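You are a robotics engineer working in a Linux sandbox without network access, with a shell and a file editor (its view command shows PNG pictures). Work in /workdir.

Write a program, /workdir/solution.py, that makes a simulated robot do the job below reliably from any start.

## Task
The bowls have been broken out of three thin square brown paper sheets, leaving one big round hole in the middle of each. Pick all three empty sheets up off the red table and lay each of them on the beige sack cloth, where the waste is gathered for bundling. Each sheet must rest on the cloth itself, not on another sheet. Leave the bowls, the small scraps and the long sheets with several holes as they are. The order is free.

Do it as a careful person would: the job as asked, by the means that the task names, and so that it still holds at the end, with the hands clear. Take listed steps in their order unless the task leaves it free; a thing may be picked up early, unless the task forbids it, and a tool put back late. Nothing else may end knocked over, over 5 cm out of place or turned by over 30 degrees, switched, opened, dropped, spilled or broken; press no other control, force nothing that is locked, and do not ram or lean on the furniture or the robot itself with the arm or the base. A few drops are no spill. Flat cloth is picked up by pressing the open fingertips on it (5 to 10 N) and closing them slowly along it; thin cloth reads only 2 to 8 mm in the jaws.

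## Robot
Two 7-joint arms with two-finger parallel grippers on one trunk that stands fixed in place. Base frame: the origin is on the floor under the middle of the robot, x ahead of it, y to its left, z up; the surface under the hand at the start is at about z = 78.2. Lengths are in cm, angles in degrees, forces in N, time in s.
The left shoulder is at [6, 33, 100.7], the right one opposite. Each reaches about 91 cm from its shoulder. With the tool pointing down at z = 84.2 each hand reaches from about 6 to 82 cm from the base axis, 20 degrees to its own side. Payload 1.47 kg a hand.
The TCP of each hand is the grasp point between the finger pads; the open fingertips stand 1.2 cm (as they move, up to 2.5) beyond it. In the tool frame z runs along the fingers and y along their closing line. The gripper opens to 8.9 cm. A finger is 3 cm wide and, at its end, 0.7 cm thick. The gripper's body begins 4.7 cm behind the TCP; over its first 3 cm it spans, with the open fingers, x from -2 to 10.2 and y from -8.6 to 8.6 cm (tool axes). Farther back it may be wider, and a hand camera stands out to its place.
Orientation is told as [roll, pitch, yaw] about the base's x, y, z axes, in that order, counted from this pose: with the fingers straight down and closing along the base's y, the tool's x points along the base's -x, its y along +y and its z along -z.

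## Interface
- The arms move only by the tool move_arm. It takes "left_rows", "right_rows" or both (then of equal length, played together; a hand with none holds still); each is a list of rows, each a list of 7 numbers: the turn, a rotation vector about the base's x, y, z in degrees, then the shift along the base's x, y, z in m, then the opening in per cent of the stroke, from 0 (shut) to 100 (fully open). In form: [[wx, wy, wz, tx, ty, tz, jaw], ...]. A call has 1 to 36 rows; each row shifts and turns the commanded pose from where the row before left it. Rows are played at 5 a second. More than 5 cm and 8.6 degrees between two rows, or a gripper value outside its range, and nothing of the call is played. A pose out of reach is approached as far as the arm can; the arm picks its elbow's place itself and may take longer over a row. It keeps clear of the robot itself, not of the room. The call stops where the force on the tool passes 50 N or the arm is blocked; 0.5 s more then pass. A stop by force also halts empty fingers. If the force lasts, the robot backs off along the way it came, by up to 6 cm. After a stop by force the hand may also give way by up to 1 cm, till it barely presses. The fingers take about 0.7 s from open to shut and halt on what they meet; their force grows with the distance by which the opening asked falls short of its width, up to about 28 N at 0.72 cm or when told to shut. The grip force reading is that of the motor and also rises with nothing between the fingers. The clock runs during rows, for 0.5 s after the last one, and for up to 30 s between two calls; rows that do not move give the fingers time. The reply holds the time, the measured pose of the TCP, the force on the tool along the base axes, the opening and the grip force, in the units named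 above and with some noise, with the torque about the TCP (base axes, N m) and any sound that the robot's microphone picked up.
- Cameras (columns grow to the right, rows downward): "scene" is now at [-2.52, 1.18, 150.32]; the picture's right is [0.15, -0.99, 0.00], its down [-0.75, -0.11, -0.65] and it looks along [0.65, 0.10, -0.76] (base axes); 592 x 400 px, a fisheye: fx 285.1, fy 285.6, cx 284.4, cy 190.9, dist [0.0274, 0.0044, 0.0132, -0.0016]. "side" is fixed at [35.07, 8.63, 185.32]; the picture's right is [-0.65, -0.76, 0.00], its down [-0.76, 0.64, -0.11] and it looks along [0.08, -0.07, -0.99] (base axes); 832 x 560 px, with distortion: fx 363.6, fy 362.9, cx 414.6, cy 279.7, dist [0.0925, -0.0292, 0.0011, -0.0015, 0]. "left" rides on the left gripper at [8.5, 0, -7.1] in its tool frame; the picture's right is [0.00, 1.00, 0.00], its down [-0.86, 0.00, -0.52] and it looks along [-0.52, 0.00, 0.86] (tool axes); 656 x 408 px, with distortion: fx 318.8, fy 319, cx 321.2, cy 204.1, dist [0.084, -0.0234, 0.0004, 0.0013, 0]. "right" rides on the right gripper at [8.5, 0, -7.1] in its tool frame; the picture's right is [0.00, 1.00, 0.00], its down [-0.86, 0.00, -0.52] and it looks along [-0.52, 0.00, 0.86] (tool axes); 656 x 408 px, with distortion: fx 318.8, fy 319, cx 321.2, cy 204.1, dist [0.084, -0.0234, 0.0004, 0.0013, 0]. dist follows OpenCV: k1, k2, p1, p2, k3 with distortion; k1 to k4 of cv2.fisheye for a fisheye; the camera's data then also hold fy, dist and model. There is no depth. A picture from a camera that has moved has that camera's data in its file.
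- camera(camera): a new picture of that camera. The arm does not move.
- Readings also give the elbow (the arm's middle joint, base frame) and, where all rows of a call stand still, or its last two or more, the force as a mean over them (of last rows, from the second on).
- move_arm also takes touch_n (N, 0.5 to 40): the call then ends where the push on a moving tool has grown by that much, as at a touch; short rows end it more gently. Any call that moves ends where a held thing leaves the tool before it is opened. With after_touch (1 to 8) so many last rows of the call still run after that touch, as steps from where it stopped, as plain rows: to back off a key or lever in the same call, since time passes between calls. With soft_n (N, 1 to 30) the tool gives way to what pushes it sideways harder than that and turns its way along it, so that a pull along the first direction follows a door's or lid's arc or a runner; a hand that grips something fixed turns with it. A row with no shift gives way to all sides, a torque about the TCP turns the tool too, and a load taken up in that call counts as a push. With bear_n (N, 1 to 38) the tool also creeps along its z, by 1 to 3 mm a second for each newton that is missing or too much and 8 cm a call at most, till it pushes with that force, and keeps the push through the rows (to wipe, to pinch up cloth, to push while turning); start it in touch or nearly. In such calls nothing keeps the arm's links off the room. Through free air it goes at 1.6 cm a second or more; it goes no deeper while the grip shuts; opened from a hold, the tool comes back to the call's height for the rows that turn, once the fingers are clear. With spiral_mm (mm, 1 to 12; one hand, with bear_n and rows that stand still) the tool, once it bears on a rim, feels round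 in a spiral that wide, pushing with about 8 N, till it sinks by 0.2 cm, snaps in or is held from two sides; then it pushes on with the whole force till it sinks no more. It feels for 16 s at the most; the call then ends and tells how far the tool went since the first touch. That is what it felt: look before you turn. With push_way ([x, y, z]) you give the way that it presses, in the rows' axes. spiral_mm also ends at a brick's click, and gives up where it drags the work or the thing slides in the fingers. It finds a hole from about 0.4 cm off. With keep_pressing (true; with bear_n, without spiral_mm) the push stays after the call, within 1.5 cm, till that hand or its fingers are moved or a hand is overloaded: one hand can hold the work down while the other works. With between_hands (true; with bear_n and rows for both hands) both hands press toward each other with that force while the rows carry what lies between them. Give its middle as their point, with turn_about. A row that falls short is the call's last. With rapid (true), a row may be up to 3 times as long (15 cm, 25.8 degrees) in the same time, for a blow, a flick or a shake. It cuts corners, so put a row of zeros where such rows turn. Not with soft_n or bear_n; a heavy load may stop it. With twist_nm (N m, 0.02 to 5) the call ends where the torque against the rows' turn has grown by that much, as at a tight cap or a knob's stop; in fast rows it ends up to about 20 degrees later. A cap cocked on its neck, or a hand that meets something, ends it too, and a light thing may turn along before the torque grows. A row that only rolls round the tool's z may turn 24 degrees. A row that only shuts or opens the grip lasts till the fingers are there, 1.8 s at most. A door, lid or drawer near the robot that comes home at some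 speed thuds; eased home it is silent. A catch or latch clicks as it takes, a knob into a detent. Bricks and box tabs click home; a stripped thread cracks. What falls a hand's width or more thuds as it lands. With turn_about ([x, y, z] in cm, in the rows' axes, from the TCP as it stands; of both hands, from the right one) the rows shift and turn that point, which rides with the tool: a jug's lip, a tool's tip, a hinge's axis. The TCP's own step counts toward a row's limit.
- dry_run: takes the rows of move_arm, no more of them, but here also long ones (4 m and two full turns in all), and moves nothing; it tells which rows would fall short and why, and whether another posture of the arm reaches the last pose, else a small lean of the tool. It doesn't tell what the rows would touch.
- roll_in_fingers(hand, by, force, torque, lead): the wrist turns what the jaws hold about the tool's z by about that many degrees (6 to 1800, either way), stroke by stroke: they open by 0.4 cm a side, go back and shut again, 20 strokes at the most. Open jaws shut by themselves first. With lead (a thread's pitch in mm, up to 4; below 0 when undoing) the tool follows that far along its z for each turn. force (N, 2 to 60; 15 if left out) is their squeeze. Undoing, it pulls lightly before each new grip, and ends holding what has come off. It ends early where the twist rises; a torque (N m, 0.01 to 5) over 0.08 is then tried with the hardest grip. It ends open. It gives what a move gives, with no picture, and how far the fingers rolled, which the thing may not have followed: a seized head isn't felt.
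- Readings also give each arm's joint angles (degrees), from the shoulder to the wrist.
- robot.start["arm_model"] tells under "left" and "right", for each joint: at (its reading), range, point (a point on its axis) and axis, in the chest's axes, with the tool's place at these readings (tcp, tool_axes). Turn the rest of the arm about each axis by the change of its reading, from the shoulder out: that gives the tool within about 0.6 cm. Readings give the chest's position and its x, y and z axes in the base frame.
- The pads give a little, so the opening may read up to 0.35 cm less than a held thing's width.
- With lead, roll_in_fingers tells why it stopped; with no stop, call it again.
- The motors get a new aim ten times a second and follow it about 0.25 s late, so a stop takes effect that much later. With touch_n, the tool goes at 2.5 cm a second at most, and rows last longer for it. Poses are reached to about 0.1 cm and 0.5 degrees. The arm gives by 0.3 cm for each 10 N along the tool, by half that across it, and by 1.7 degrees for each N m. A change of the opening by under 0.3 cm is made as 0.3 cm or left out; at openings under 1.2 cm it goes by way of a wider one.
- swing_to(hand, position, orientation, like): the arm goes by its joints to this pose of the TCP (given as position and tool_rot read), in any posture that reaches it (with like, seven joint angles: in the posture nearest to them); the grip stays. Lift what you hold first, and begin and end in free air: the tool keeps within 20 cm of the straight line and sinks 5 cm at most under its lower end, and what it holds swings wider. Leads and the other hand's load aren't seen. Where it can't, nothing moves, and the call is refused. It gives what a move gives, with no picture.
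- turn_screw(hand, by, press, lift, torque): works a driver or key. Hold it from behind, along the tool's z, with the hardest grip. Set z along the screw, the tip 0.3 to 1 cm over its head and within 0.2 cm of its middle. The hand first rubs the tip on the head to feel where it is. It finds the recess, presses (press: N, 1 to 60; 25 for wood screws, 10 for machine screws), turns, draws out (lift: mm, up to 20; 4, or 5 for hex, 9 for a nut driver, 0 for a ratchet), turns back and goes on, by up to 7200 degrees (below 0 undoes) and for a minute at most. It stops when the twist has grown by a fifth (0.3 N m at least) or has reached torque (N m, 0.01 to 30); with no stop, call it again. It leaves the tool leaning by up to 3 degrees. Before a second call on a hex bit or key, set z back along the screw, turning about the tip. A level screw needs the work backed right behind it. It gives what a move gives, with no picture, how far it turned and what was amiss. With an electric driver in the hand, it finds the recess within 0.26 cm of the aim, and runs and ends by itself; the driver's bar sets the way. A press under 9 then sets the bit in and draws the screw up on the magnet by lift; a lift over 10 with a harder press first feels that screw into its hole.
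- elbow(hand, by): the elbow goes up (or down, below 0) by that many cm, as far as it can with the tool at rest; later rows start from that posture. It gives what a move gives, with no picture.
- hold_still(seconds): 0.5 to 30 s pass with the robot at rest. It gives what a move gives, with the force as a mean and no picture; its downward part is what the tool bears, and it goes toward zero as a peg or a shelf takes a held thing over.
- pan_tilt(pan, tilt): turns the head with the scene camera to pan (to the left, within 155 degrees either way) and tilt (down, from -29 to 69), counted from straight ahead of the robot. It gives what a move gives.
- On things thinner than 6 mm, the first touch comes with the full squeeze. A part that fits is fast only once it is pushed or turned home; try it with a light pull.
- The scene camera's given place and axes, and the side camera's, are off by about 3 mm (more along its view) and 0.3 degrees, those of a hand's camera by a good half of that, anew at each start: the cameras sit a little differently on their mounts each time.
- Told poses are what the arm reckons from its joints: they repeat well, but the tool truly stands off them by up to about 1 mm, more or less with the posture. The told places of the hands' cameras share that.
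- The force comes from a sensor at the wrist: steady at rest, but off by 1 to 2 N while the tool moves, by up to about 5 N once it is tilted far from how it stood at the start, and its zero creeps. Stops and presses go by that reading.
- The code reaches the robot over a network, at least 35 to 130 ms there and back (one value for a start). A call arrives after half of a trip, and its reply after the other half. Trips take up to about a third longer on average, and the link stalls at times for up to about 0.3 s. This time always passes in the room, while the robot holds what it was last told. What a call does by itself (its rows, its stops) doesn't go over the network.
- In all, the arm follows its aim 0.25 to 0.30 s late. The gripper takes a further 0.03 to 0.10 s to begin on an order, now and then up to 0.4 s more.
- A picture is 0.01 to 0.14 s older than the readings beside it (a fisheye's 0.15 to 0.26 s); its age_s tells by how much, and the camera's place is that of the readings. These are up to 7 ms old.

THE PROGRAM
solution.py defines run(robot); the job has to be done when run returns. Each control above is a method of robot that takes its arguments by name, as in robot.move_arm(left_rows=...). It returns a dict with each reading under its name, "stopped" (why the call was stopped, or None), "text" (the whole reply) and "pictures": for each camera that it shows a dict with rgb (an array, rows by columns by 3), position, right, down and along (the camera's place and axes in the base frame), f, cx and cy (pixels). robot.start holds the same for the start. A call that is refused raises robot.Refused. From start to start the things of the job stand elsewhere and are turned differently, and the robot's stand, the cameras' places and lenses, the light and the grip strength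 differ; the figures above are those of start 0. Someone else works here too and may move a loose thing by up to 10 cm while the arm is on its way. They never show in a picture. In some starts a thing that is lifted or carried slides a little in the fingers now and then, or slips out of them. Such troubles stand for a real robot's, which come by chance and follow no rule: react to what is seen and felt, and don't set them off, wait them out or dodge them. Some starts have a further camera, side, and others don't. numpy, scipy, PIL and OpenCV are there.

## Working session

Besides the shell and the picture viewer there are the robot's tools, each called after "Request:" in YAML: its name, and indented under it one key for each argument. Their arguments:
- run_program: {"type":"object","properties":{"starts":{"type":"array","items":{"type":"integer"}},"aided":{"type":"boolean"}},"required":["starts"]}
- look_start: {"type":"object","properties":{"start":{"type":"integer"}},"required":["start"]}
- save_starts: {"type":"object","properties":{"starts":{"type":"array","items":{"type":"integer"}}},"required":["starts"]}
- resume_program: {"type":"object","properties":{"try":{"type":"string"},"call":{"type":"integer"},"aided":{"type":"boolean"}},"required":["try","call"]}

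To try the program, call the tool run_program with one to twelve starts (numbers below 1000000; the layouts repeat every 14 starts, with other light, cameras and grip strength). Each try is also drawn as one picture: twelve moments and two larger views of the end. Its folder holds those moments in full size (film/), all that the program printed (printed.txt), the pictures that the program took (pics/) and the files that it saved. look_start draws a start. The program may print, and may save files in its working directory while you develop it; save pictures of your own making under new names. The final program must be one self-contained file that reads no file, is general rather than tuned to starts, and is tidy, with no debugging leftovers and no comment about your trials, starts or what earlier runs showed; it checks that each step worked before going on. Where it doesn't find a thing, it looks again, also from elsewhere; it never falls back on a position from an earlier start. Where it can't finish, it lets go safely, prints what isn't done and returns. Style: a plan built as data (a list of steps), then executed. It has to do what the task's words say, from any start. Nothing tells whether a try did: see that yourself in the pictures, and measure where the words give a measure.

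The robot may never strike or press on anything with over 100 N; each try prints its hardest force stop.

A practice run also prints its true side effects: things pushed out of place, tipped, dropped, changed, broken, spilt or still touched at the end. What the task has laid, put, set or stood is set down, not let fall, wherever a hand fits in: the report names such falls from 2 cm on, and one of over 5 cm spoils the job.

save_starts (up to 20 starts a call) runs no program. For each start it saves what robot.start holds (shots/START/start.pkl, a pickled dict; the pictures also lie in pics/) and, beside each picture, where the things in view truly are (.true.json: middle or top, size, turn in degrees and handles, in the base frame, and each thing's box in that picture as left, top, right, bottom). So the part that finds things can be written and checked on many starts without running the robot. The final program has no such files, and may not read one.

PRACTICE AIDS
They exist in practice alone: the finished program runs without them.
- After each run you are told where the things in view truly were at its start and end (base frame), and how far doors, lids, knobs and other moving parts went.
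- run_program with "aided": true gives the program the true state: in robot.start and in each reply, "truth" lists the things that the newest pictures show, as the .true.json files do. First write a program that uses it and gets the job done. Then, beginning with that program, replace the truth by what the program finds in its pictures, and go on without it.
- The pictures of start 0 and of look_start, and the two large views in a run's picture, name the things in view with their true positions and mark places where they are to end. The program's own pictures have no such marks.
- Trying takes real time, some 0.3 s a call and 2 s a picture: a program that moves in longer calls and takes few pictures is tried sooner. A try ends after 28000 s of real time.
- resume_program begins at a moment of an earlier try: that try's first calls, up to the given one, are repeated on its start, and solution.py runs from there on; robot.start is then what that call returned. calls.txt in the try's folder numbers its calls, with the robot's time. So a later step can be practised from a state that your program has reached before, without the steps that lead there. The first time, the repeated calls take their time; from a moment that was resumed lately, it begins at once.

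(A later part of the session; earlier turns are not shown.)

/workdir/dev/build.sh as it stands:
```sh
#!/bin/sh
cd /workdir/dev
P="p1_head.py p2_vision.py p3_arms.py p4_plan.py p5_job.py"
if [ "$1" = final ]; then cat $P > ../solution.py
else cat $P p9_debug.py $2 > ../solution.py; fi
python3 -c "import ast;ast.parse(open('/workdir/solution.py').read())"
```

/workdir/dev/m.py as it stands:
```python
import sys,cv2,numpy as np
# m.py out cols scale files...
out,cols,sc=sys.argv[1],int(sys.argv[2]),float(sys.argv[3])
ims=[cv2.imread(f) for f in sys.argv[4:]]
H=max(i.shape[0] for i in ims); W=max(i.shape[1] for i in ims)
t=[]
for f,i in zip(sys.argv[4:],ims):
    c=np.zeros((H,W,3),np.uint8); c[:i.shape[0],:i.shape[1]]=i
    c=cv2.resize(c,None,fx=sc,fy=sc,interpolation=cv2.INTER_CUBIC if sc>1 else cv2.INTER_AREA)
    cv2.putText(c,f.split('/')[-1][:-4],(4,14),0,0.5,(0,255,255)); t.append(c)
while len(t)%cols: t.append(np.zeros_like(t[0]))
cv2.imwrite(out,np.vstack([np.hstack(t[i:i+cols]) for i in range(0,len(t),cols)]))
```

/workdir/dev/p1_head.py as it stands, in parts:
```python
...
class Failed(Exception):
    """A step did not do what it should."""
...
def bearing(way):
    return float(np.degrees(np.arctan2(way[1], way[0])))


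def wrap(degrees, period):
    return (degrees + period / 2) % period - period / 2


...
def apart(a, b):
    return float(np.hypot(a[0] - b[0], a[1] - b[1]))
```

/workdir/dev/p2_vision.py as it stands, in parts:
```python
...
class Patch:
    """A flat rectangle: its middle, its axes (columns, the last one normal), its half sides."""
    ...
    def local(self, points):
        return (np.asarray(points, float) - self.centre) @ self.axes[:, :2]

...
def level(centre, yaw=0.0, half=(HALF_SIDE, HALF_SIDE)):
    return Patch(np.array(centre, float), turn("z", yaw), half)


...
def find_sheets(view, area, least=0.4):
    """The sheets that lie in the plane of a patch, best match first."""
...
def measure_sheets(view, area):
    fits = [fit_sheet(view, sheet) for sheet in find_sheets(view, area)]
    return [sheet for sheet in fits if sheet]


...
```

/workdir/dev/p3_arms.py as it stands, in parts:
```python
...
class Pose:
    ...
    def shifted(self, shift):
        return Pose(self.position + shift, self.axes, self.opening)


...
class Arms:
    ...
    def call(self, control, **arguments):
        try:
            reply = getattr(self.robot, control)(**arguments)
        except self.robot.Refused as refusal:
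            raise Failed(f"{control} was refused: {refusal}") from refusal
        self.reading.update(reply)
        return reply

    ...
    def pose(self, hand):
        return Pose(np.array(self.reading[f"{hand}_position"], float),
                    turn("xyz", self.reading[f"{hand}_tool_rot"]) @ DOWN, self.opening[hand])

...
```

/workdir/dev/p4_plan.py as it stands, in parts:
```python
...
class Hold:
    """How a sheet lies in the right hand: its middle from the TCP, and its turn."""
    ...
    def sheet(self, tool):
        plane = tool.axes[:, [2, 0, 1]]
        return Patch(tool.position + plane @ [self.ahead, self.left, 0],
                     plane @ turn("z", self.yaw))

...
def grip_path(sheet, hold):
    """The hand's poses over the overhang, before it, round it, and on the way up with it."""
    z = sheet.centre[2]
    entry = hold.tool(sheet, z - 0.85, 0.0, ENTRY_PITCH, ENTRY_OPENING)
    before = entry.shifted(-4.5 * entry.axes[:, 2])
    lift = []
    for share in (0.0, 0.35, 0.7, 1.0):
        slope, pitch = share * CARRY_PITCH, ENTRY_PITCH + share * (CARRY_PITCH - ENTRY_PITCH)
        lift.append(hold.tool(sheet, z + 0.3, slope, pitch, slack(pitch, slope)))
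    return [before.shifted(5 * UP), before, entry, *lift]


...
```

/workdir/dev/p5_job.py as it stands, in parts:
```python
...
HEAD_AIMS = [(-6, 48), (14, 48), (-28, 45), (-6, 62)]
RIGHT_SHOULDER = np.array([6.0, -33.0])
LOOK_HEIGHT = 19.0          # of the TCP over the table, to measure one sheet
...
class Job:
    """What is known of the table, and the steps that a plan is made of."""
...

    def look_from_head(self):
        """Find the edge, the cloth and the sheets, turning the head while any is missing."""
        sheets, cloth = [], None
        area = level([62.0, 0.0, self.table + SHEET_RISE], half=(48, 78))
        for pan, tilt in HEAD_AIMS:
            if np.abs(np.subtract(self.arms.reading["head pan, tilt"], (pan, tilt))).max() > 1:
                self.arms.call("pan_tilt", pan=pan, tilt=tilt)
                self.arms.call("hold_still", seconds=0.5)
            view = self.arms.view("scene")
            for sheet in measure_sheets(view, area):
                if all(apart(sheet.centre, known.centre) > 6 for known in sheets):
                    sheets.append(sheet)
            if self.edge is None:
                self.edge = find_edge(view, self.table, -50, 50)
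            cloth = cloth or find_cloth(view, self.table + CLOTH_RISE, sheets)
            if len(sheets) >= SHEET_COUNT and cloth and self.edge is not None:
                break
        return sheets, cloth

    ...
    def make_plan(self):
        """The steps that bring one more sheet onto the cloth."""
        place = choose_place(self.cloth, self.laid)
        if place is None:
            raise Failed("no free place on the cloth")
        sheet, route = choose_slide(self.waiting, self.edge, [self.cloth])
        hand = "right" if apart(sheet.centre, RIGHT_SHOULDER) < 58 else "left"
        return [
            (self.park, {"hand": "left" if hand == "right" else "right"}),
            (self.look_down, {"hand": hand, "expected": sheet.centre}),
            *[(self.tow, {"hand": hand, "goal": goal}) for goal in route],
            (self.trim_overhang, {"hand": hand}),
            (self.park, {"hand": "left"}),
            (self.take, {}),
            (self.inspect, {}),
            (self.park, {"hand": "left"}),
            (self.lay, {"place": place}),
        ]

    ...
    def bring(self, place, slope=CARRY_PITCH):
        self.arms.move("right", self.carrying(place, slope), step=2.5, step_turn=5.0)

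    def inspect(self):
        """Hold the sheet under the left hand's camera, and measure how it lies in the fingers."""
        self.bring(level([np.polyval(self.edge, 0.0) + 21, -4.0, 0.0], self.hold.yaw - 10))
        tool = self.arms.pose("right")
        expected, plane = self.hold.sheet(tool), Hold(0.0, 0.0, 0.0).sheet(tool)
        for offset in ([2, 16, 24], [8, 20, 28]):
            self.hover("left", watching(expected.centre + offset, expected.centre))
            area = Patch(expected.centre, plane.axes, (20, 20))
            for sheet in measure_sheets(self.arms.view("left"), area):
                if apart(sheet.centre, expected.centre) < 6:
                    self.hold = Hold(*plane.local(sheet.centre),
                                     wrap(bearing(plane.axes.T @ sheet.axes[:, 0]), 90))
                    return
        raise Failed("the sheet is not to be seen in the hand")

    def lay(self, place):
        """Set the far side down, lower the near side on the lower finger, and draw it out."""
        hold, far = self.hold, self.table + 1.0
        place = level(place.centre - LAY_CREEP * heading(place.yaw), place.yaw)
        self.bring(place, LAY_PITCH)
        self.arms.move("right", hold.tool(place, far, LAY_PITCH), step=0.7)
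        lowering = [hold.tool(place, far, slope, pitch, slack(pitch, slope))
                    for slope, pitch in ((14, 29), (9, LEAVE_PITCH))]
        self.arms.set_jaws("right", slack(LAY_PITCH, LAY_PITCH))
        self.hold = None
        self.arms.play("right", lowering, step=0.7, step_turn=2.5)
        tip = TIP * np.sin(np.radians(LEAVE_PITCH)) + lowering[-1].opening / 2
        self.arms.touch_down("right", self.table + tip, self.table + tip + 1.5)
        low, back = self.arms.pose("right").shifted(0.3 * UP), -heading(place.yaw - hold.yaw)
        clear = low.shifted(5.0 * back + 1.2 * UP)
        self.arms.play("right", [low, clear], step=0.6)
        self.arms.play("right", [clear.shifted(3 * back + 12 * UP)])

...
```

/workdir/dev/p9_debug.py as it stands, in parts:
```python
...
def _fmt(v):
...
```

```bash
cd /workdir; cut -c1-230 runs/014_start1/printed.txt | sed -n '186,232p'
```

```text
      REFUSED swing_to was refused: it found no way there; nothing moved
      . 357.4 l [43.55, 18.33, 108.74] [-1.3, -9.4, -84.0] F[0.0, 0.4, 0.2] w8.89 q[168, -104, -15, 106, -84, 156, -175]  
      . 358.2 l [43.54, 18.35, 108.74] [-1.2, -9.4, -83.9] F[0.1, -0.1, 0.1] w8.89 q[168, -104, -15, 106, -84, 156, -175]  
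Looking again: the left hand did not get there: out of reach
      . 359.3 r [37.67, -3.12, 88.35] [71.3, 7.4, -100.9] F[0.1, 0.6, 0.1] w0.36 q[70, 6, 1, 146, -90, 69, 69]  ['[47.2, -4.5, 85.5] 59.0 19']
      . 360.9 r [37.7, -3.24, 85.19] [71.3, 7.0, -101.0] F[0.3, 0.3, 0.1] w0.36 q[70, 12, 1, 145, -92, 69, 73]  ['[47.2, -4.7, 82.4] 59.0 19']
      . 361.9 r [37.7, -3.24, 85.2] [71.3, 7.0, -101.0] F[0.2, 0.5, 0.2] w1.17 q[70, 12, 1, 145, -92, 69, 73]  ['[47.2, -4.7, 81.6] 59.0 21']
      . 364.1 r [37.57, -2.9, 82.63] [54.6, 3.3, -100.1] F[-0.1, 0.5, 0.0] w2.73 q[63, 8, -1, 145, -89, 50, 60]  ['[47.0, -4.5, 80.0] 60.0 9']
      . 365.9 r [37.6, -2.87, 81.45] [54.6, 3.3, -100.1] F[-0.1, 0.7, 1.0] w2.68 q[63, 10, -1, 144, -90, 50, 62] touch ['[47.2, -4.6, 79.4] 60.0 5']
      . 368.5 r [32.62, -2.15, 82.94] [54.6, 3.3, -100.1] F[0.4, 0.5, 0.1] w2.73 q[67, 6, 4, 147, -81, 55, 61]  ['[47.1, -4.9, 78.7] 62.0 0']
      . 369.9 r [29.64, -1.44, 94.91] [54.5, 3.3, -100.0] F[0.5, 0.2, 0.1] w2.73 q[70, -14, 8, 147, -63, 63, 39]  
 369.9 lay [] ->   dry=6
      . 373.0 lS [18.0, 59.96, 108.03] [0.1, 0.2, 0.2] F[0.0, -0.2, 0.3] w8.89 q[47, -88, -35, 122, -52, 133, -175]  
      . 374.4 r [29.68, -1.45, 94.87] [54.6, 3.3, -100.1] F[0.1, 0.5, 0.1] w8.89 q[70, -14, 8, 147, -63, 63, 39]  
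      . 379.4 rS [18.03, -60.07, 108.09] [-0.2, -0.1, -0.2] F[0.1, 0.3, -0.3] w8.89 q[47, -88, -35, 122, -52, 133, -175]  
      TRUTH scene [((35.4, -47.0, 78.5), -60.0, 0), ((46.1, -5.5, 78.4), -113.0, 0), ((47.1, -4.9, 78.7), 62.0, 0)] [[75.7, -25.9, 79.0]]
      . 393.0 rS [56.63, -18.51, 118.27] [0.1, -6.2, -20.7] F[-0.3, 0.2, 0.2] w8.89 q[40, 12, -27, 69, 2, 95, -146]  
 393.0 survey [] ->  laid [] waiting [P(35.8,-47.2,78.5 y29 t0) P(47.3,-5.1,78.5 y-26 t0)] cloth P(75.4,-26.1,78.7 y-20 t0 h20.0,24.9) edge [0.0, 24.26] gaps [] margins [] dry=6
      . 395.7 rS [49.31, -5.15, 97.27] [0.0, 0.1, -0.1] F[0.4, -0.1, -0.2] w8.89 q[47, 9, -16, 106, 2, 66, -149]  ['[47.1, -4.9, 78.7] 62.0 0']
 395.7 look_down [right [47.25, -5.12, 78.48]] ->  P(46.4,-5.0,78.5 y-27 t0) edge 24.26 table 78.23 dry=6
      . 398.2 r [44.87, -3.72, 81.86] [-0.3, -0.2, -41.9] F[0.1, 0.3, 0.1] w0.0 q[48, 16, -11, 124, 4, 41, -104]  ['[47.1, -4.9, 78.7] 62.0 0']
      . 400.0 r [44.9, -3.65, 80.66] [-0.3, -0.2, -41.8] F[0.1, -0.4, 0.4] w0.0 q[47, 18, -10, 124, 4, 39, -104] touch ['[47.1, -4.9, 78.7] 62.0 0']
      . 412.2 r [23.59, 15.49, 80.65] [0.2, 0.0, -42.4] F[1.5, -0.9, 3.4] w0.0 q[71, 21, -1, 118, 0, 41, -68]  ['[27.7, 12.1, 79.3] 62.0 8']
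      . 413.6 r [25.09, 14.11, 84.62] [0.2, 0.2, -42.3] F[0.0, 0.5, 0.0] w0.0 q[69, 16, -1, 118, 0, 46, -70]  ['[27.8, 12.1, 78.7] 62.0 0']
      . 415.6 r [24.95, 14.15, 93.12] [0.3, 0.1, -42.3] F[-0.1, 0.5, -0.2] w8.89 q[68, 9, 0, 112, 0, 59, -70]  ['[27.8, 12.1, 78.7] 62.0 0']
      . 417.4 rS [29.49, 12.0, 97.19] [0.2, 0.1, -0.1] F[0.0, 0.3, 0.0] w8.89 q[93, 8, -32, 108, 5, 65, -121]  ['[27.8, 12.1, 78.7] 62.0 0']
      TRUTH right [((27.8, 11.3, 78.4), -112.0, 0), ((27.8, 12.1, 78.7), 62.0, 0), ((35.4, -47.0, 78.5), -60.0, 0)] [[75.7, -25.9, 79.0]]
 417.4 look_down [] ->  P(27.6,11.9,78.5 y-28 t0) edge 24.24 table 78.23 dry=6
 417.4 tow [right [27.56, 12.0, 78.48]] ->   dry=6
      . 418.7 r [29.49, 12.0, 97.16] [0.2, 0.1, -0.2] F[0.0, 0.1, 0.2] w4.03 q[93, 8, -32, 108, 5, 65, -121]  ['[27.8, 12.1, 78.7] 62.0 0']
      . 422.4 rS [30.59, 7.99, 97.22] [60.1, -0.2, -74.8] F[0.0, 0.5, 0.1] w4.03 q[72, -10, 4, 142, -84, 49, 32]  ['[27.8, 12.1, 78.7] 62.0 0']
      . 424.9 r [17.51, 4.82, 86.26] [60.0, 0.2, -55.1] F[-0.2, 0.6, 0.1] w4.03 q[78, -9, 14, 160, -102, 47, 58]  ['[27.8, 12.1, 78.7] 62.0 0']
      . 426.2 r [17.62, 4.84, 81.2] [60.0, 0.2, -55.1] F[-0.3, 0.6, 0.4] w4.03 q[78, 4, 15, 158, -110, 53, 69]  ['[27.7, 12.0, 79.2] 63.0 8']
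      . 428.6 r [20.6, 7.0, 79.0] [60.0, 0.2, -55.1] F[-0.2, 0.6, 0.2] w4.03 q[75, 12, 12, 152, -119, 53, 72]  ['heard: thud']
      . 431.9 r [20.34, 7.13, 83.78] [76.5, -7.4, -54.1] F[-0.1, 0.7, 0.0] w1.25 q[81, 12, 16, 155, -115, 74, 69]  
      . 432.9 r [20.34, 7.13, 83.78] [76.5, -7.4, -54.1] F[-0.2, 0.9, -0.1] w0.0 q[81, 12, 16, 155, -115, 74, 69]  
      . 433.9 r [22.27, 7.01, 86.88] [76.4, -6.8, -54.0] F[-0.2, 0.6, 0.3] w0.0 q[78, 4, 14, 157, -117, 68, 65]  
 433.9 take [] ->  H(9.4,0.0,27) az 34 w 0.0 dry=7
      . 436.5 r [36.55, -2.19, 86.87] [76.6, -6.5, -99.4] F[0.1, 0.6, 0.0] w0.0 q[69, 15, 7, 142, -88, 78, 60]  
      REFUSED swing_to was refused: it found no way there; nothing moved
      . 440.8 l [43.49, 18.53, 108.55] [-1.0, -9.8, -83.9] F[0.0, -0.3, 0.3] w8.89 q[168, -105, -15, 106, -83, 156, -176]  
      . 441.6 l [43.49, 18.53, 108.55] [-1.0, -9.8, -83.9] F[0.1, -0.3, 0.3] w8.89 q[168, -104, -15, 106, -83, 156, -176]  
Looking again: the left hand did not get there: out of reach
      . 442.8 r [36.54, -2.21, 86.89] [76.6, -6.5, -99.4] F[0.0, 0.2, -0.1] w4.0 q[69, 15, 7, 142, -88, 78, 60]  
      . 444.2 r [31.77, -1.3, 88.09] [76.6, -6.5, -99.3] F[0.3, 0.5, 0.1] w4.0 q[73, 13, 12, 143, -81, 82, 58]  
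      . 447.3 lS [18.02, 60.1, 107.96] [-0.1, 0.1, 0.0] F[0.0, -0.2, 0.3] w8.89 q[47, -88, -35, 121, -52, 133, -175]  
      . 448.3 r [31.75, -1.3, 93.13] [76.6, -6.7, -99.3] F[-0.1, 0.4, 0.0] w8.89 q[72, 4, 13, 144, -78, 83, 50]  
```

```bash
cd /workdir; ls runs/014_start0 runs/014_start0/film; ls runs/014_start0/pics | grep png | tr '\n' ' ' | cut -c1-1500; echo; head -30 runs/014_start0/calls.txt | cut -c1-200; grep -n ' lS ' runs/014_start0/printed.txt | cut -c1-200
```

```text
runs/014_start0:
calls.txt
film
film.png
pics
printed.txt
solution.py

runs/014_start0/film:
00_0s.png
01_12s.png
02_33s.png
03_56s.png
04_72s.png
05_89s.png
06_110s.png
07_131s.png
08_160s.png
09_194s.png
10_230s.png
11_252s.png
000_left.png 000_right.png 000_scene.png 000_side.png 006_scene.png 008_right.png 011_right.png 013_right.png 021_right.png 028_right.png 038_left.png 053_scene.png 055_right.png 059_left.png 062_left.png 069_left.png 072_left.png 079_left.png 088_right.png 098_left.png 111_scene.png 113_right.png 115_right.png 118_right.png 125_right.png 131_right.png 140_left.png 153_scene.png 155_right.png 

1 2.8 s swing_to
2 4.6 s swing_to
3 5.8 s pan_tilt
4 6.9 s hold_still
5 7.0 s camera
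6 10.0 s swing_to
7 10.1 s camera
8 12.0 s swing_to
9 12.1 s camera
10 13.9 s move_arm
11 13.9 s camera
12 15.7 s move_arm
13 16.7 s move_arm
14 21.8 s move_arm
15 23.2 s move_arm
16 25.2 s move_arm
17 26.4 s swing_to
18 26.4 s camera
19 27.7 s move_arm
20 31.5 s swing_to
21 31.6 s dry_run
22 33.2 s move_arm
23 33.3 s camera
24 34.5 s move_arm
25 36.2 s move_arm
26 39.1 s move_arm
27 40.1 s move_arm
28 41.3 s move_arm
29 43.5 s move_arm
30 49.8 s swing_to
1:      . 2.8 lS [18.06, 60.0, 107.98] [-0.1, -0.1, 0.0] F[-0.8, -0.4, 0.6] w8.87 q[47, -88, -35, 122, -52, 133, -175]  
28:      . 49.8 lS [52.78, 11.95, 108.9] [0.1, -10.9, -97.3] F[-0.5, 0.0, -0.1] w8.87 q[-96, -50, 74, 88, 60, 108, 70]  
31:      . 55.5 lS [18.02, 59.99, 108.03] [0.1, -0.1, 0.1] F[-0.2, -0.3, 0.0] w8.87 q[47, -88, -35, 122, -52, 133, -175]  
46:      . 85.9 lS [38.11, 29.29, 97.25] [0.2, 0.0, 0.0] F[-0.9, 0.1, 0.0] w8.87 q[76, -56, -52, 140, -41, 84, -135]  ['[36.5, 29.0, 78.5] -10.0 0']
53:      . 101.7 lS [36.72, 21.74, 97.23] [-0.1, 0.1, 0.1] F[-0.4, -0.4, 0.2] w8.87 q[85, -50, -51, 140, -37, 79, -126]  ['[34.5, 21.3, 78.5] -9.0 0']
62:      . 113.1 lS [34.74, 20.04, 97.26] [-0.1, 0.1, -0.2] F[-0.7, 0.0, 0.1] w8.87 q[87, -51, -49, 142, -36, 80, -122]  ['[32.6, 19.8, 78.5] -8.0 0']
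66:      . 115.8 lS [18.15, 59.87, 107.96] [0.1, 0.0, -0.4] F[-0.8, 0.0, 0.1] w8.87 q[47, -88, -35, 122, -52, 133, -175]  
77:      . 139.5 lS [52.93, 11.82, 108.75] [-0.1, -10.8, -97.3] F[-0.7, -0.6, 0.5] w8.87 q[-96, -49, 75, 88, 59, 107, 71]  
80:      . 145.9 lS [18.02, 59.98, 108.02] [0.0, 0.0, -0.2] F[-1.1, -0.7, 0.4] w8.87 q[47, -88, -35, 122, -52, 133, -176]  
115:      . 221.8 lS [52.75, 12.05, 108.77] [0.0, -11.0, -97.2] F[-1.1, -0.5, -0.2] w8.87 q[-96, -49, 74, 88, 59, 107, 70]  
118:      . 227.5 lS [18.02, 60.04, 107.99] [0.1, 0.1, 0.1] F[-1.3, 0.1, -0.6] w8.87 q[47, -88, -35, 122, -52, 133, -175]  
```

```bash
cd /workdir/dev; cat > e8.py <<'EOF'


def run(robot):
    job = Job(robot); job.table = 78.24; job.hold = Hold(8.2, 0.0, -1.0); job.arms.opening['right'] = 0.0
    for (x, y, yaw, slope) in ((50, -4, -10, 15), (42, 0, 0, 15), (45, -8, -20, 15), (45, -4, -20, 12)):
        job.bring(level([x, y, 0.0], job.hold.yaw + yaw), slope)
        job.arms.call('hold_still', seconds=0.5)
        tool = job.arms.pose("right")
        expected, plane = job.hold.sheet(tool), Hold(0.0, 0.0, 0.0).sheet(tool)
        view = job.arms.view("scene")
        area = Patch(expected.centre, plane.axes, (20, 20))
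        print('found', _fmt(find_sheets(view, area)), 'fit', _fmt(measure_sheets(view, area)), 'expected', _fmt(expected))
EOF
./build.sh debug e8.py
```

```text
(no output)
```

Request:
resume_program:
  try: "014_start0"
  call: 29
  aided: true

```text
start 0: the program ran to its end; ended at 54 s after 12 calls; force stops 0; side effects: pressed sheet is still touched; picture: runs/015_start0/film.png
truly, at the start (base frame, cm): pressed paper sheet middle [36.5, 29.0, 78.5], turned -10.0 degrees; sack cloth middle [80.7, -20.9, 79.0], its own corners [[69.3, 10.0, 78.3], [54.2, -34.8, 78.5], [91.3, -52.5, 79.4], [107.5, -4.9, 78.8]], 94% lying open; pressed paper sheet middle [37.7, 7.7, 78.4], turned -177.0 degrees; pressed paper sheet middle [40.8, -17.6, 78.5], turned 107.0 degrees; paper offcut middle [61.3, 26.8, 78.7], turned -89.0 degrees; paper offcut middle [60.2, 32.3, 78.5], turned -90.0 degrees; paper offcut middle [64.6, 24.4, 78.5], turned -86.0 degrees; long paper trimming middle [63.6, 31.0, 79.2], its own corners [[56.8, 36.6, 79.0], [60.0, 32.0, 79.6], [71.0, 26.0, 78.5], [57.9, 37.5, 78.9]], 100% lying open; paper offcut middle [65.1, 28.7, 78.7], turned -90.0 degrees; paper offcut middle [62.4, 33.0, 78.7], turned -90.0 degrees; paper offcut middle [63.4, 32.4, 78.9], turned -89.0 degrees; paper offcut middle [62.0, 36.6, 80.9], turned -99.0 degrees; paper offcut middle [61.6, 37.9, 78.4], turned -90.0 degrees; paper offcut middle [70.4, 31.3, 80.6], turned -90.0 degrees; long paper trimming middle [74.6, 37.7, 81.6], its own corners [[73.2, 44.4, 80.7], [70.4, 33.7, 81.7], [76.2, 32.4, 82.0], [75.9, 41.2, 81.4]], 100% lying open; foil paper bowl middle [70.9, 41.2, 79.9], turned -60.0 degrees
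truly, at the end (base frame, cm): pressed paper sheet middle [36.5, 29.0, 78.5], turned -10.0 degrees; sack cloth middle [80.7, -20.9, 79.0], its own corners [[69.3, 10.0, 78.3], [54.2, -34.8, 78.5], [91.3, -52.5, 79.4], [107.5, -4.9, 78.8]], 94% lying open; pressed paper sheet middle [45.8, -4.5, 84.3], turned 160.0 degrees; pressed paper sheet middle [40.8, -17.6, 78.5], turned 107.0 degrees; kitchen scale tare button middle [34.4, 73.5, 80.1], slid to -0.0 (shut 0.0, open 0.2); paper offcut middle [61.3, 26.8, 78.7], turned -89.0 degrees; paper offcut middle [64.6, 24.4, 78.5], turned -86.0 degrees; paper offcut middle [65.1, 28.7, 78.7], turned -90.0 degrees; paper offcut middle [60.2, 32.3, 78.5], turned -90.0 degrees; long paper trimming middle [63.6, 31.0, 79.2], its own corners [[56.8, 36.6, 79.0], [60.0, 32.0, 79.6], [71.0, 26.0, 78.5], [57.9, 37.5, 78.9]], 100% lying open; kitchen scale middle [43.0, 79.0, 79.1], turned -90.0 degrees; paper offcut middle [63.4, 32.4, 78.9], turned -89.0 degrees; paper offcut middle [62.4, 33.0, 78.7], turned -90.0 degrees
truly, parts that move: kitchen scale tare button slides from 0 (shut) to 2 (open) mm: -0 at the start, -0 to -0 on the way, -0 at the end
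      . 44.3 r [42.47, -2.66, 86.87] [75.0, 0.2, -99.7] F[0.0, 0.3, -1.8] w0.14 q[65, 15, 1, 140, -97, 70, 65]  ['[50.9, -4.3, 84.7] 170.0 15']
      TRUTH scene [((36.5, 29.0, 78.5), -10.0, 0), ((40.8, -17.6, 78.5), 107.0, 0), ((50.9, -4.3, 84.7), 170.0, 15)] [[80.7, -20.9, 79.0]]
found [P(50.8,-4.1,84.6 y-15 t15)] fit [P(50.7,-4.0,84.6 y-9 t15)] expected P(50.3,-4.0,84.7 y-11 t15)
      . 46.9 r [34.31, -0.09, 86.87] [74.9, 0.3, -90.4] F[0.0, 0.3, -2.2] w0.14 q[71, 10, 8, 147, -95, 73, 67]  ['[42.9, -0.3, 84.7] 180.0 15']
      TRUTH scene [((36.5, 29.0, 78.5), -10.0, 0), ((40.8, -17.6, 78.5), 107.0, 0), ((42.9, -0.3, 84.7), 180.0, 15)] [[80.7, -20.9, 79.0]]
found [P(42.7,-0.1,84.6 y5 t15) P(36.4,-15.6,86.2 y20 t15)] fit [P(42.6,-0.1,84.6 y-0 t15) P(36.3,-16.2,86.2 y21 t15)] expected P(42.3,-0.1,84.7 y-1 t15)
      . 49.4 r [37.87, -5.4, 86.92] [74.7, 0.4, -109.8] F[0.1, -0.1, -1.8] w0.14 q[70, 14, 2, 141, -82, 78, 65]  ['[45.9, -8.4, 84.7] 160.0 16']
      TRUTH scene [((36.5, 29.0, 78.5), -10.0, 0), ((40.8, -17.6, 78.5), 107.0, 0), ((45.9, -8.4, 84.7), 160.0, 16)] [[80.7, -20.9, 79.0]]
found [P(45.8,-8.2,84.6 y-25 t15)] fit [P(45.7,-8.1,84.7 y-20 t15)] expected P(45.3,-8.0,84.8 y-21 t15)
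      . 52.4 r [37.69, -1.38, 86.08] [78.1, 0.2, -110.1] F[-0.2, 0.1, -1.8] w0.14 q[73, 23, 3, 132, -80, 83, 65]  ['[45.8, -4.5, 84.3] 160.0 12']
      TRUTH scene [((36.5, 29.0, 78.5), -10.0, 0), ((40.8, -17.6, 78.5), 107.0, 0), ((45.8, -4.5, 84.3), 160.0, 12)] [[80.7, -20.9, 79.0]]
found [] fit [] expected P(45.2,-4.1,84.4 y-21 t12)
```

```bash
cd /workdir/dev; ls ../runs/015_start0/pics/*.png; python3 m.py v.png 2 1.4 $(ls ../runs/015_start0/pics/*scene.png | tail -4)
```

```text
../runs/015_start0/pics/040_scene.png
../runs/015_start0/pics/043_scene.png
../runs/015_start0/pics/046_scene.png
../runs/015_start0/pics/049_scene.png
```

View /workdir/dev/v.png

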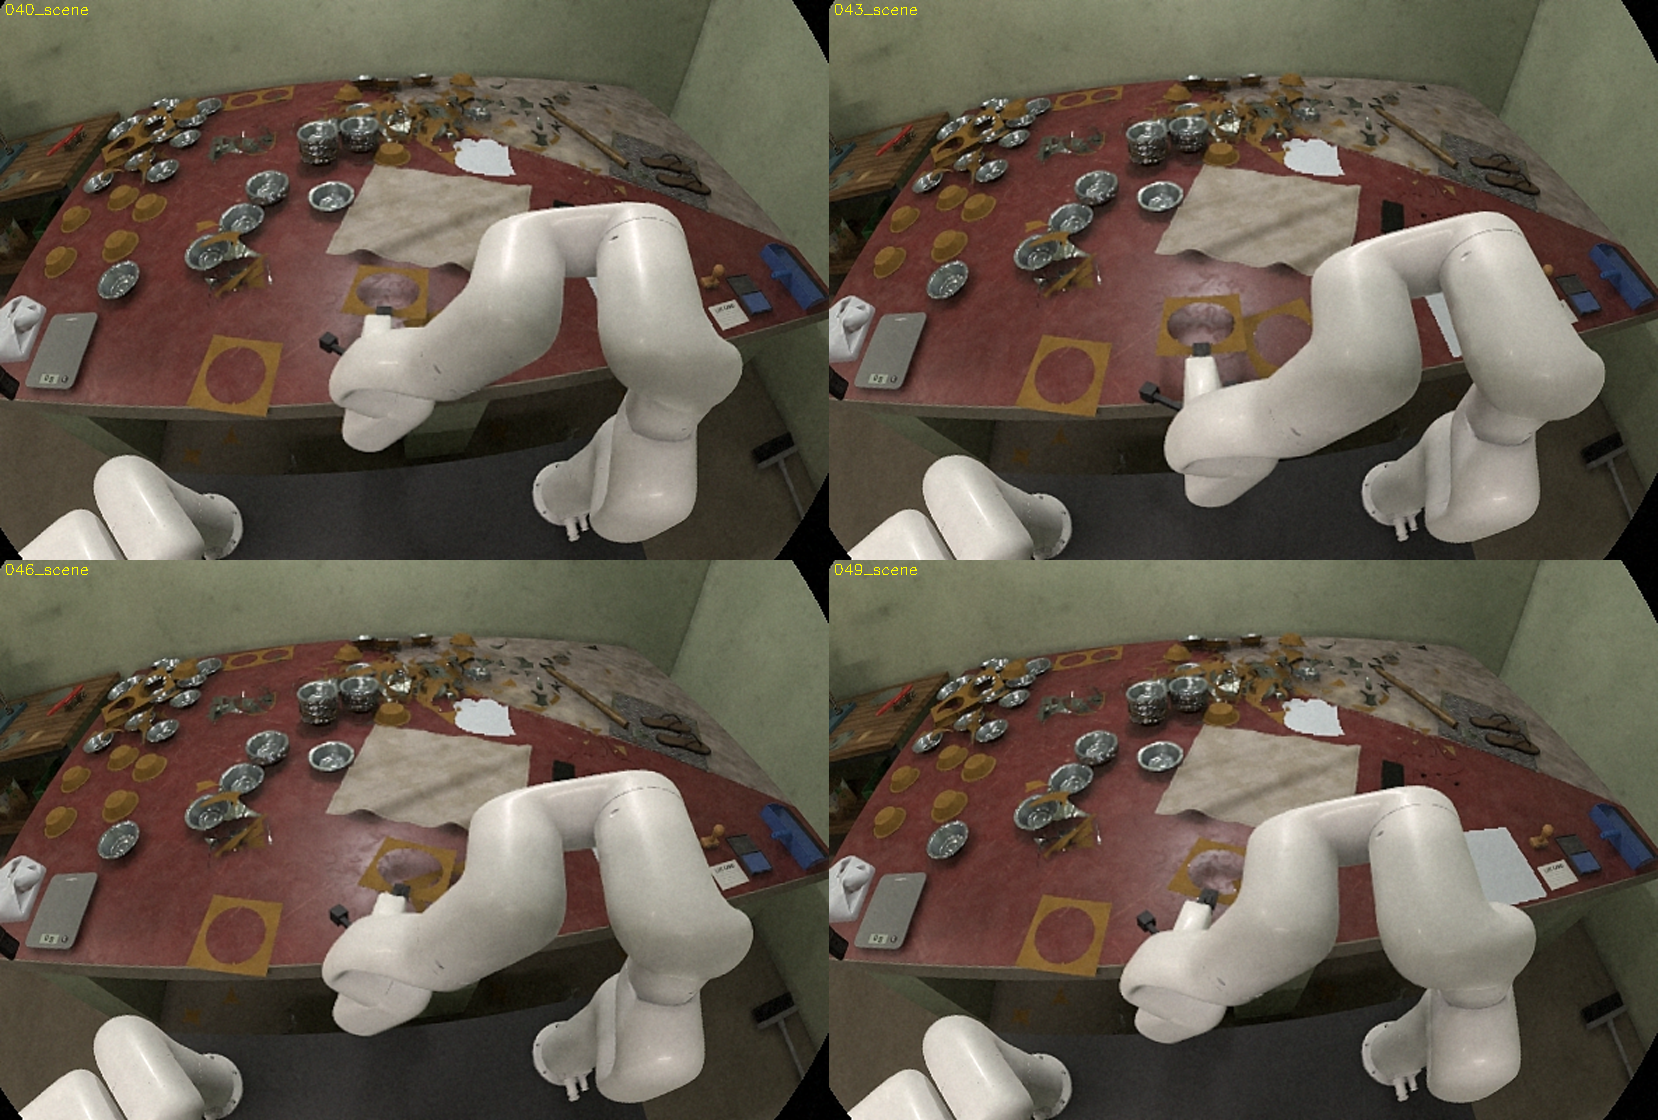

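```bash
cd /workdir/dev; python3 - <<'EOF'
import re
s=open('p5_job.py').read()
a=s.index('    def inspect(self):'); b=s.index('    def lay(self, place):')
s=s[:a]+'''    def inspect(self):
        """Show the sheet to the head's camera, and measure how it lies in the fingers."""
        self.aim_head(*HEAD_AIMS[0])
        for inward, along, azimuth in SHOW_PLACES:
            spot = [np.polyval(self.edge, along) + inward, along, 0.0]
            self.bring(level(spot, azimuth + self.hold.yaw))
            tool = self.arms.pose("right")
            expected, plane = self.hold.sheet(tool), Hold(0.0, 0.0, 0.0).sheet(tool)
            area = Patch(expected.centre, plane.axes, (20, 20))
            for sheet in measure_sheets(self.arms.view("scene"), area):
                if apart(sheet.centre, expected.centre) < 5:
                    self.hold = Hold(*plane.local(sheet.centre),
                                     wrap(bearing(plane.axes.T @ sheet.axes[:, 0]), 90))
                    return
        raise Failed("the sheet is not to be seen in the hand")

'''+s[b:]
s=s.replace('''            (self.inspect, {}),
            (self.park, {"hand": "left"}),
''','''            (self.inspect, {}),
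''')
s=s.replace('''            if np.abs(np.subtract(self.arms.reading["head pan, tilt"], (pan, tilt))).max() > 1:
                self.arms.call("pan_tilt", pan=pan, tilt=tilt)
                self.arms.call("hold_still", seconds=0.5)
''','''            self.aim_head(pan, tilt)
''')
s=s.replace('''    def look_from_head(self):''','''    def aim_head(self, pan, tilt):
        if np.abs(np.subtract(self.arms.reading["head pan, tilt"], (pan, tilt))).max() > 1:
            self.arms.call("pan_tilt", pan=pan, tilt=tilt)
            self.arms.call("hold_still", seconds=0.5)

    def look_from_head(self):''')
s=s.replace('''RIGHT_SHOULDER =''','''SHOW_PLACES = [(15, 2, 0), (8, 10, 12)]     # from the edge, along it, and the hand's azimuth
RIGHT_SHOULDER =''',1)
open('p5_job.py','w').write(s)
s=open('p4_plan.py').read()
s=s.replace("before = entry.shifted(-4.5 * entry.axes[:, 2])","before = entry.shifted(-(4.8 + 0.04 * abs(hold.yaw)) * entry.axes[:, 2])")
open('p4_plan.py','w').write(s)
EOF
./build.sh
```

```text
(no output)
```

Request:
run_program:
  starts: [1,2,3,4]
  aided: true

```text
start 1: the program ran to its end; ended at 264 s after 149 calls; force stops 0; side effects: none; picture: runs/016_start1/film.png
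truly, at the start (base frame, cm): pressed paper sheet middle [33.8, 31.7, 78.5], turned 104.0 degrees; sack cloth middle [75.7, -25.9, 79.0], its own corners [[64.3, 5.0, 78.3], [49.2, -39.8, 78.5], [86.3, -57.5, 79.4], [102.5, -9.9, 78.8]], 94% lying open; pressed paper sheet middle [33.0, 2.6, 78.4], turned -79.0 degrees; pressed paper sheet middle [35.4, -47.0, 78.5], turned -60.0 degrees; paper offcut middle [56.3, 21.8, 78.7], turned -89.0 degrees; paper offcut middle [59.6, 19.4, 78.5], turned -86.0 degrees; paper offcut middle [60.1, 23.7, 78.7], turned -90.0 degrees; long paper trimming middle [58.6, 26.0, 79.2], its own corners [[51.8, 31.6, 79.0], [55.0, 27.0, 79.6], [66.0, 21.0, 78.5], [52.9, 32.5, 78.9]], 100% lying open; paper offcut middle [55.2, 27.3, 78.5], turned -90.0 degrees; paper offcut middle [58.4, 27.4, 78.9], turned -89.0 degrees; paper offcut middle [57.4, 28.0, 78.7], turned -90.0 degrees; paper offcut middle [65.4, 26.3, 80.6], turned -90.0 degrees; paper offcut middle [57.0, 31.6, 80.9], turned -99.0 degrees; paper offcut middle [56.6, 32.9, 78.4], turned -90.0 degrees; long paper trimming middle [69.6, 32.7, 81.6], its own corners [[68.2, 39.4, 80.7], [65.4, 28.7, 81.7], [71.2, 27.4, 82.0], [70.9, 36.2, 81.4]], 100% lying open; foil paper bowl middle [65.9, 36.2, 79.9], turned -60.0 degrees
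truly, at the end (base frame, cm): pressed paper sheet middle [58.7, -36.4, 80.4], turned 72.0 degrees; sack cloth middle [75.5, -26.0, 78.8], its own corners [[64.8, 5.3, 78.3], [48.5, -40.7, 78.5], [86.2, -57.5, 79.2], [102.7, -10.0, 78.8]], 96% lying open; pressed paper sheet middle [80.1, -41.5, 80.0], turned -104.0 degrees; pressed paper sheet middle [69.1, -11.1, 80.0], turned -111.0 degrees; kitchen scale tare button middle [29.4, 68.5, 80.1], slid to -0.0 (shut 0.0, open 0.2); kitchen scale middle [38.0, 74.0, 79.1], turned -90.0 degrees
truly, parts that move: kitchen scale tare button slides from 0 (shut) to 2 (open) mm: -0 at the start, -0 to -0 on the way, -0 at the end
                                                                                                                                                                                                                                                                                                                                                                                                                                                                                                                                                                                                                                                                                                                                                                                                                                                                                                                                                                                                                                                                                                                                                                                                                                                                                                                                                                                                                                                                                                                                                                                                                                                                                                                                                                            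                                                                                                                                                                                                                                                                                                                                                                                                                                                                                                                                                                                                                                                                                
Looking again: the sheet has moved
Looking again: the sheet is not where it should be
All three sheets lie on the cloth, side by side.

start 2: the program ran to its end; ended at 248 s after 128 calls; force stops 0; side effects: none; picture: runs/016_start2/film.png
truly, at the start (base frame, cm): pressed paper sheet middle [37.0, 16.5, 78.5], turned 91.0 degrees; sack cloth middle [80.7, -30.9, 79.0], its own corners [[69.3, 0.1, 78.3], [54.2, -44.8, 78.5], [91.3, -62.5, 79.4], [107.5, -14.9, 78.8]], 94% lying open; pressed paper sheet middle [39.5, -6.9, 78.4], turned -90.0 degrees; pressed paper sheet middle [39.7, -38.5, 78.5], turned -91.0 degrees; paper offcut middle [61.3, 16.8, 78.7], turned -89.0 degrees; paper offcut middle [64.6, 14.5, 78.5], turned -86.0 degrees; paper offcut middle [60.2, 22.3, 78.5], turned -90.0 degrees; paper offcut middle [65.1, 18.7, 78.7], turned -90.0 degrees; long paper trimming middle [63.6, 21.0, 79.2], its own corners [[56.8, 26.6, 79.0], [60.0, 22.0, 79.6], [71.0, 16.0, 78.5], [57.9, 27.5, 78.9]], 100% lying open; paper offcut middle [62.3, 23.0, 78.7], turned -90.0 degrees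; paper offcut middle [63.4, 22.4, 78.9], turned -89.0 degrees; paper offcut middle [62.0, 26.6, 80.9], turned -99.0 degrees; paper offcut middle [70.4, 21.3, 80.6], turned -90.0 degrees; paper offcut middle [61.6, 27.9, 78.4], turned -90.0 degrees; long paper trimming middle [74.6, 27.7, 81.6], its own corners [[73.1, 34.4, 80.7], [70.4, 23.7, 81.7], [76.2, 22.4, 82.0], [75.9, 31.3, 81.4]], 100% lying open; foil paper bowl middle [70.9, 31.2, 79.9], turned -60.0 degrees
truly, at the end (base frame, cm): pressed paper sheet middle [86.3, -46.1, 79.9], turned 72.0 degrees; sack cloth middle [80.6, -30.9, 78.8], its own corners [[69.9, 0.4, 78.3], [53.5, -45.7, 78.5], [91.2, -62.4, 79.1], [107.8, -14.9, 78.8]], 96% lying open; pressed paper sheet middle [64.3, -40.1, 80.4], turned -107.0 degrees; pressed paper sheet middle [74.5, -15.8, 80.0], turned -110.0 degrees; kitchen scale middle [43.0, 69.0, 79.1], turned -90.0 degrees
                                                                                                                                                                                                                                                                                                                                                                                                                                                                                                                                                                                                                                                                                                                                                                                                                                                                                                                                                                                                                                                                                                                                                                                                                                                                                                                                                                                                                                                                                                                   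                                                                                                                                                                                                                                                                                                                                                                                                                                                                                                                                                                                                                                                                                                                                                                                                                                                                                                                                                                                                                               
All three sheets lie on the cloth, side by side.

start 3: the program ran to its end; ended at 237 s after 120 calls; force stops 0; side effects: none; picture: runs/016_start3/film.png
truly, at the start (base frame, cm): pressed paper sheet middle [39.0, 35.5, 78.5], turned -35.0 degrees; sack cloth middle [80.7, -25.9, 79.0], its own corners [[69.3, 5.0, 78.3], [54.2, -39.8, 78.5], [91.3, -57.5, 79.4], [107.5, -9.9, 78.8]], 94% lying open; pressed paper sheet middle [40.6, 0.3, 78.4], turned -56.0 degrees; pressed paper sheet middle [41.5, -27.2, 78.5], turned -46.0 degrees; paper offcut middle [61.3, 21.8, 78.7], turned -89.0 degrees; paper offcut middle [60.2, 27.3, 78.5], turned -90.0 degrees; paper offcut middle [64.6, 19.4, 78.5], turned -86.0 degrees; long paper trimming middle [63.6, 26.0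, 79.2], its own corners [[56.8, 31.6, 79.0], [60.0, 27.0, 79.6], [71.0, 21.0, 78.5], [57.9, 32.5, 78.9]], 100% lying open; paper offcut middle [65.1, 23.7, 78.7], turned -90.0 degrees; paper offcut middle [62.4, 28.0, 78.7], turned -90.0 degrees; paper offcut middle [63.4, 27.4, 78.9], turned -89.0 degrees; paper offcut middle [62.0, 31.6, 80.9], turned -99.0 degrees; paper offcut middle [61.6, 32.9, 78.4], turned -90.0 degrees; paper offcut middle [70.4, 26.3, 80.6], turned -90.0 degrees; foil paper bowl middle [70.9, 36.2, 79.9], turned -60.0 degrees; long paper trimming middle [74.6, 32.7, 81.6], its own corners [[73.2, 39.4, 80.7], [70.4, 28.7, 81.7], [76.2, 27.4, 82.0], [75.9, 36.2, 81.4]], 100% lying open
truly, at the end (base frame, cm): pressed paper sheet middle [65.1, -37.5, 80.4], turned -109.0 degrees; sack cloth middle [80.6, -26.0, 78.8], its own corners [[69.8, 5.3, 78.3], [53.5, -40.6, 78.5], [91.2, -57.5, 79.1], [107.7, -10.0, 78.8]], 96% lying open; pressed paper sheet middle [86.0, -41.7, 79.9], turned -106.0 degrees; pressed paper sheet middle [74.6, -12.2, 80.0], turned -109.0 degrees; kitchen scale tare button middle [34.4, 68.5, 80.1], slid to -0.0 (shut 0.0, open 0.2); kitchen scale middle [43.0, 74.0, 79.1], turned -90.0 degrees
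truly, parts that move: kitchen scale tare button slides from 0 (shut) to 2 (open) mm: -0 at the start, -0 to -0 on the way, -0 at the end
                                                                                                                                                                                                                                                                                                                                                                                                                                                                                                                                                                                                                                                                                                                                                                                                                                                                                                                                                                                                                                                                                                                                                                                                                                                                                                                                                                                                                                                                                                                                                                                                                                                                                                                                                                                                                                                                                                                                                                                                                                                                                                                                                                                                                                                                                                                                                     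                                                                                                                                                                                             
All three sheets lie on the cloth, side by side.

start 4: the program ran to its end; ended at 271 s after 159 calls; force stops 0; side effects: none; picture: runs/016_start4/film.png
truly, at the start (base frame, cm): pressed paper sheet middle [40.3, 27.3, 78.5], turned 98.0 degrees; sack cloth middle [80.7, -30.9, 79.0], its own corners [[69.3, 0.0, 78.3], [54.2, -44.8, 78.5], [91.3, -62.5, 79.4], [107.5, -14.9, 78.8]], 94% lying open; pressed paper sheet middle [39.5, -6.9, 78.4], turned -90.0 degrees; pressed paper sheet middle [43.5, -27.5, 78.5], turned -86.0 degrees; paper offcut middle [61.3, 16.8, 78.7], turned -89.0 degrees; paper offcut middle [60.2, 22.3, 78.5], turned -90.0 degrees; paper offcut middle [64.6, 14.4, 78.5], turned -86.0 degrees; long paper trimming middle [63.6, 21.0, 79.2], its own corners [[56.8, 26.6, 79.0], [60.0, 22.0, 79.6], [71.0, 16.0, 78.5], [57.9, 27.5, 78.9]], 100% lying open; paper offcut middle [65.1, 18.7, 78.7], turned -90.0 degrees; paper offcut middle [62.4, 23.0, 78.7], turned -90.0 degrees; paper offcut middle [63.4, 22.4, 78.9], turned -89.0 degrees; paper offcut middle [62.0, 26.6, 80.9], turned -99.0 degrees; paper offcut middle [70.4, 21.3, 80.6], turned -90.0 degrees; paper offcut middle [61.6, 27.9, 78.4], turned -90.0 degrees; long paper trimming middle [74.6, 27.7, 81.6], its own corners [[73.2, 34.4, 80.7], [70.4, 23.7, 81.7], [76.2, 22.4, 82.0], [75.9, 31.2, 81.4]], 100% lying open; foil paper bowl middle [70.9, 31.2, 79.9], turned -60.0 degrees
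truly, at the end (base frame, cm): pressed paper sheet middle [86.6, -45.7, 80.0], turned 72.0 degrees; sack cloth middle [80.6, -30.9, 78.9], its own corners [[69.3, 0.0, 78.3], [53.9, -45.2, 78.5], [91.3, -62.5, 78.9], [107.6, -14.9, 78.8]], 95% lying open; pressed paper sheet middle [32.7, 12.0, 78.4], turned -93.0 degrees; pressed paper sheet middle [43.5, -27.5, 78.5], turned -86.0 degrees; kitchen scale tare button middle [34.4, 63.5, 80.1], slid to -0.0 (shut 0.0, open 0.2); kitchen scale middle [43.0, 69.0, 79.1], turned -90.0 degrees; paper offcut middle [61.3, 16.8, 78.7], turned -89.0 degrees; paper offcut middle [60.2, 22.3, 78.5], turned -90.0 degrees; paper offcut middle [62.4, 23.0, 78.7], turned -90.0 degrees; paper offcut middle [64.6, 14.4, 78.5], turned -86.0 degrees; long paper trimming middle [63.6, 21.0, 79.2], its own corners [[56.8, 26.6, 79.0], [60.0, 22.0, 79.6], [71.0, 16.0, 78.5], [57.9, 27.5, 78.9]], 100% lying open; paper offcut middle [65.1, 18.7, 78.7], turned -90.0 degrees; paper offcut middle [63.4, 22.4, 78.9], turned -89.0 degrees; paper offcut middle [62.0, 26.6, 80.9], turned -99.0 degrees; paper offcut middle [61.6, 27.9, 78.4], turned -90.0 degrees
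truly, parts that move: kitchen scale tare button slides from 0 (shut) to 2 (open) mm: -0 at the start, -0 to -0 on the way, -0 at the end
                                                                                                                                                                                                                                                                                                                                                                                                                                                                                                                                                                                                                                                                                                                                                                                                                                                                                                                                                                                                                                                                                                                                                                                                                                                                                                                                                                                                                                                                                                                                                                                                                                                                                                                                                                                                                                                                                                                                                                                                                                                                                                                                                                                                                                                                                                                                                     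                
Looking again: the sheet has moved
Looking again: the sheet has moved
Looking again: the sheet has moved
Looking again: the sheet has moved
Looking again: the sheet has moved
Not done: only 1 of 3 sheets lie on the cloth.
```

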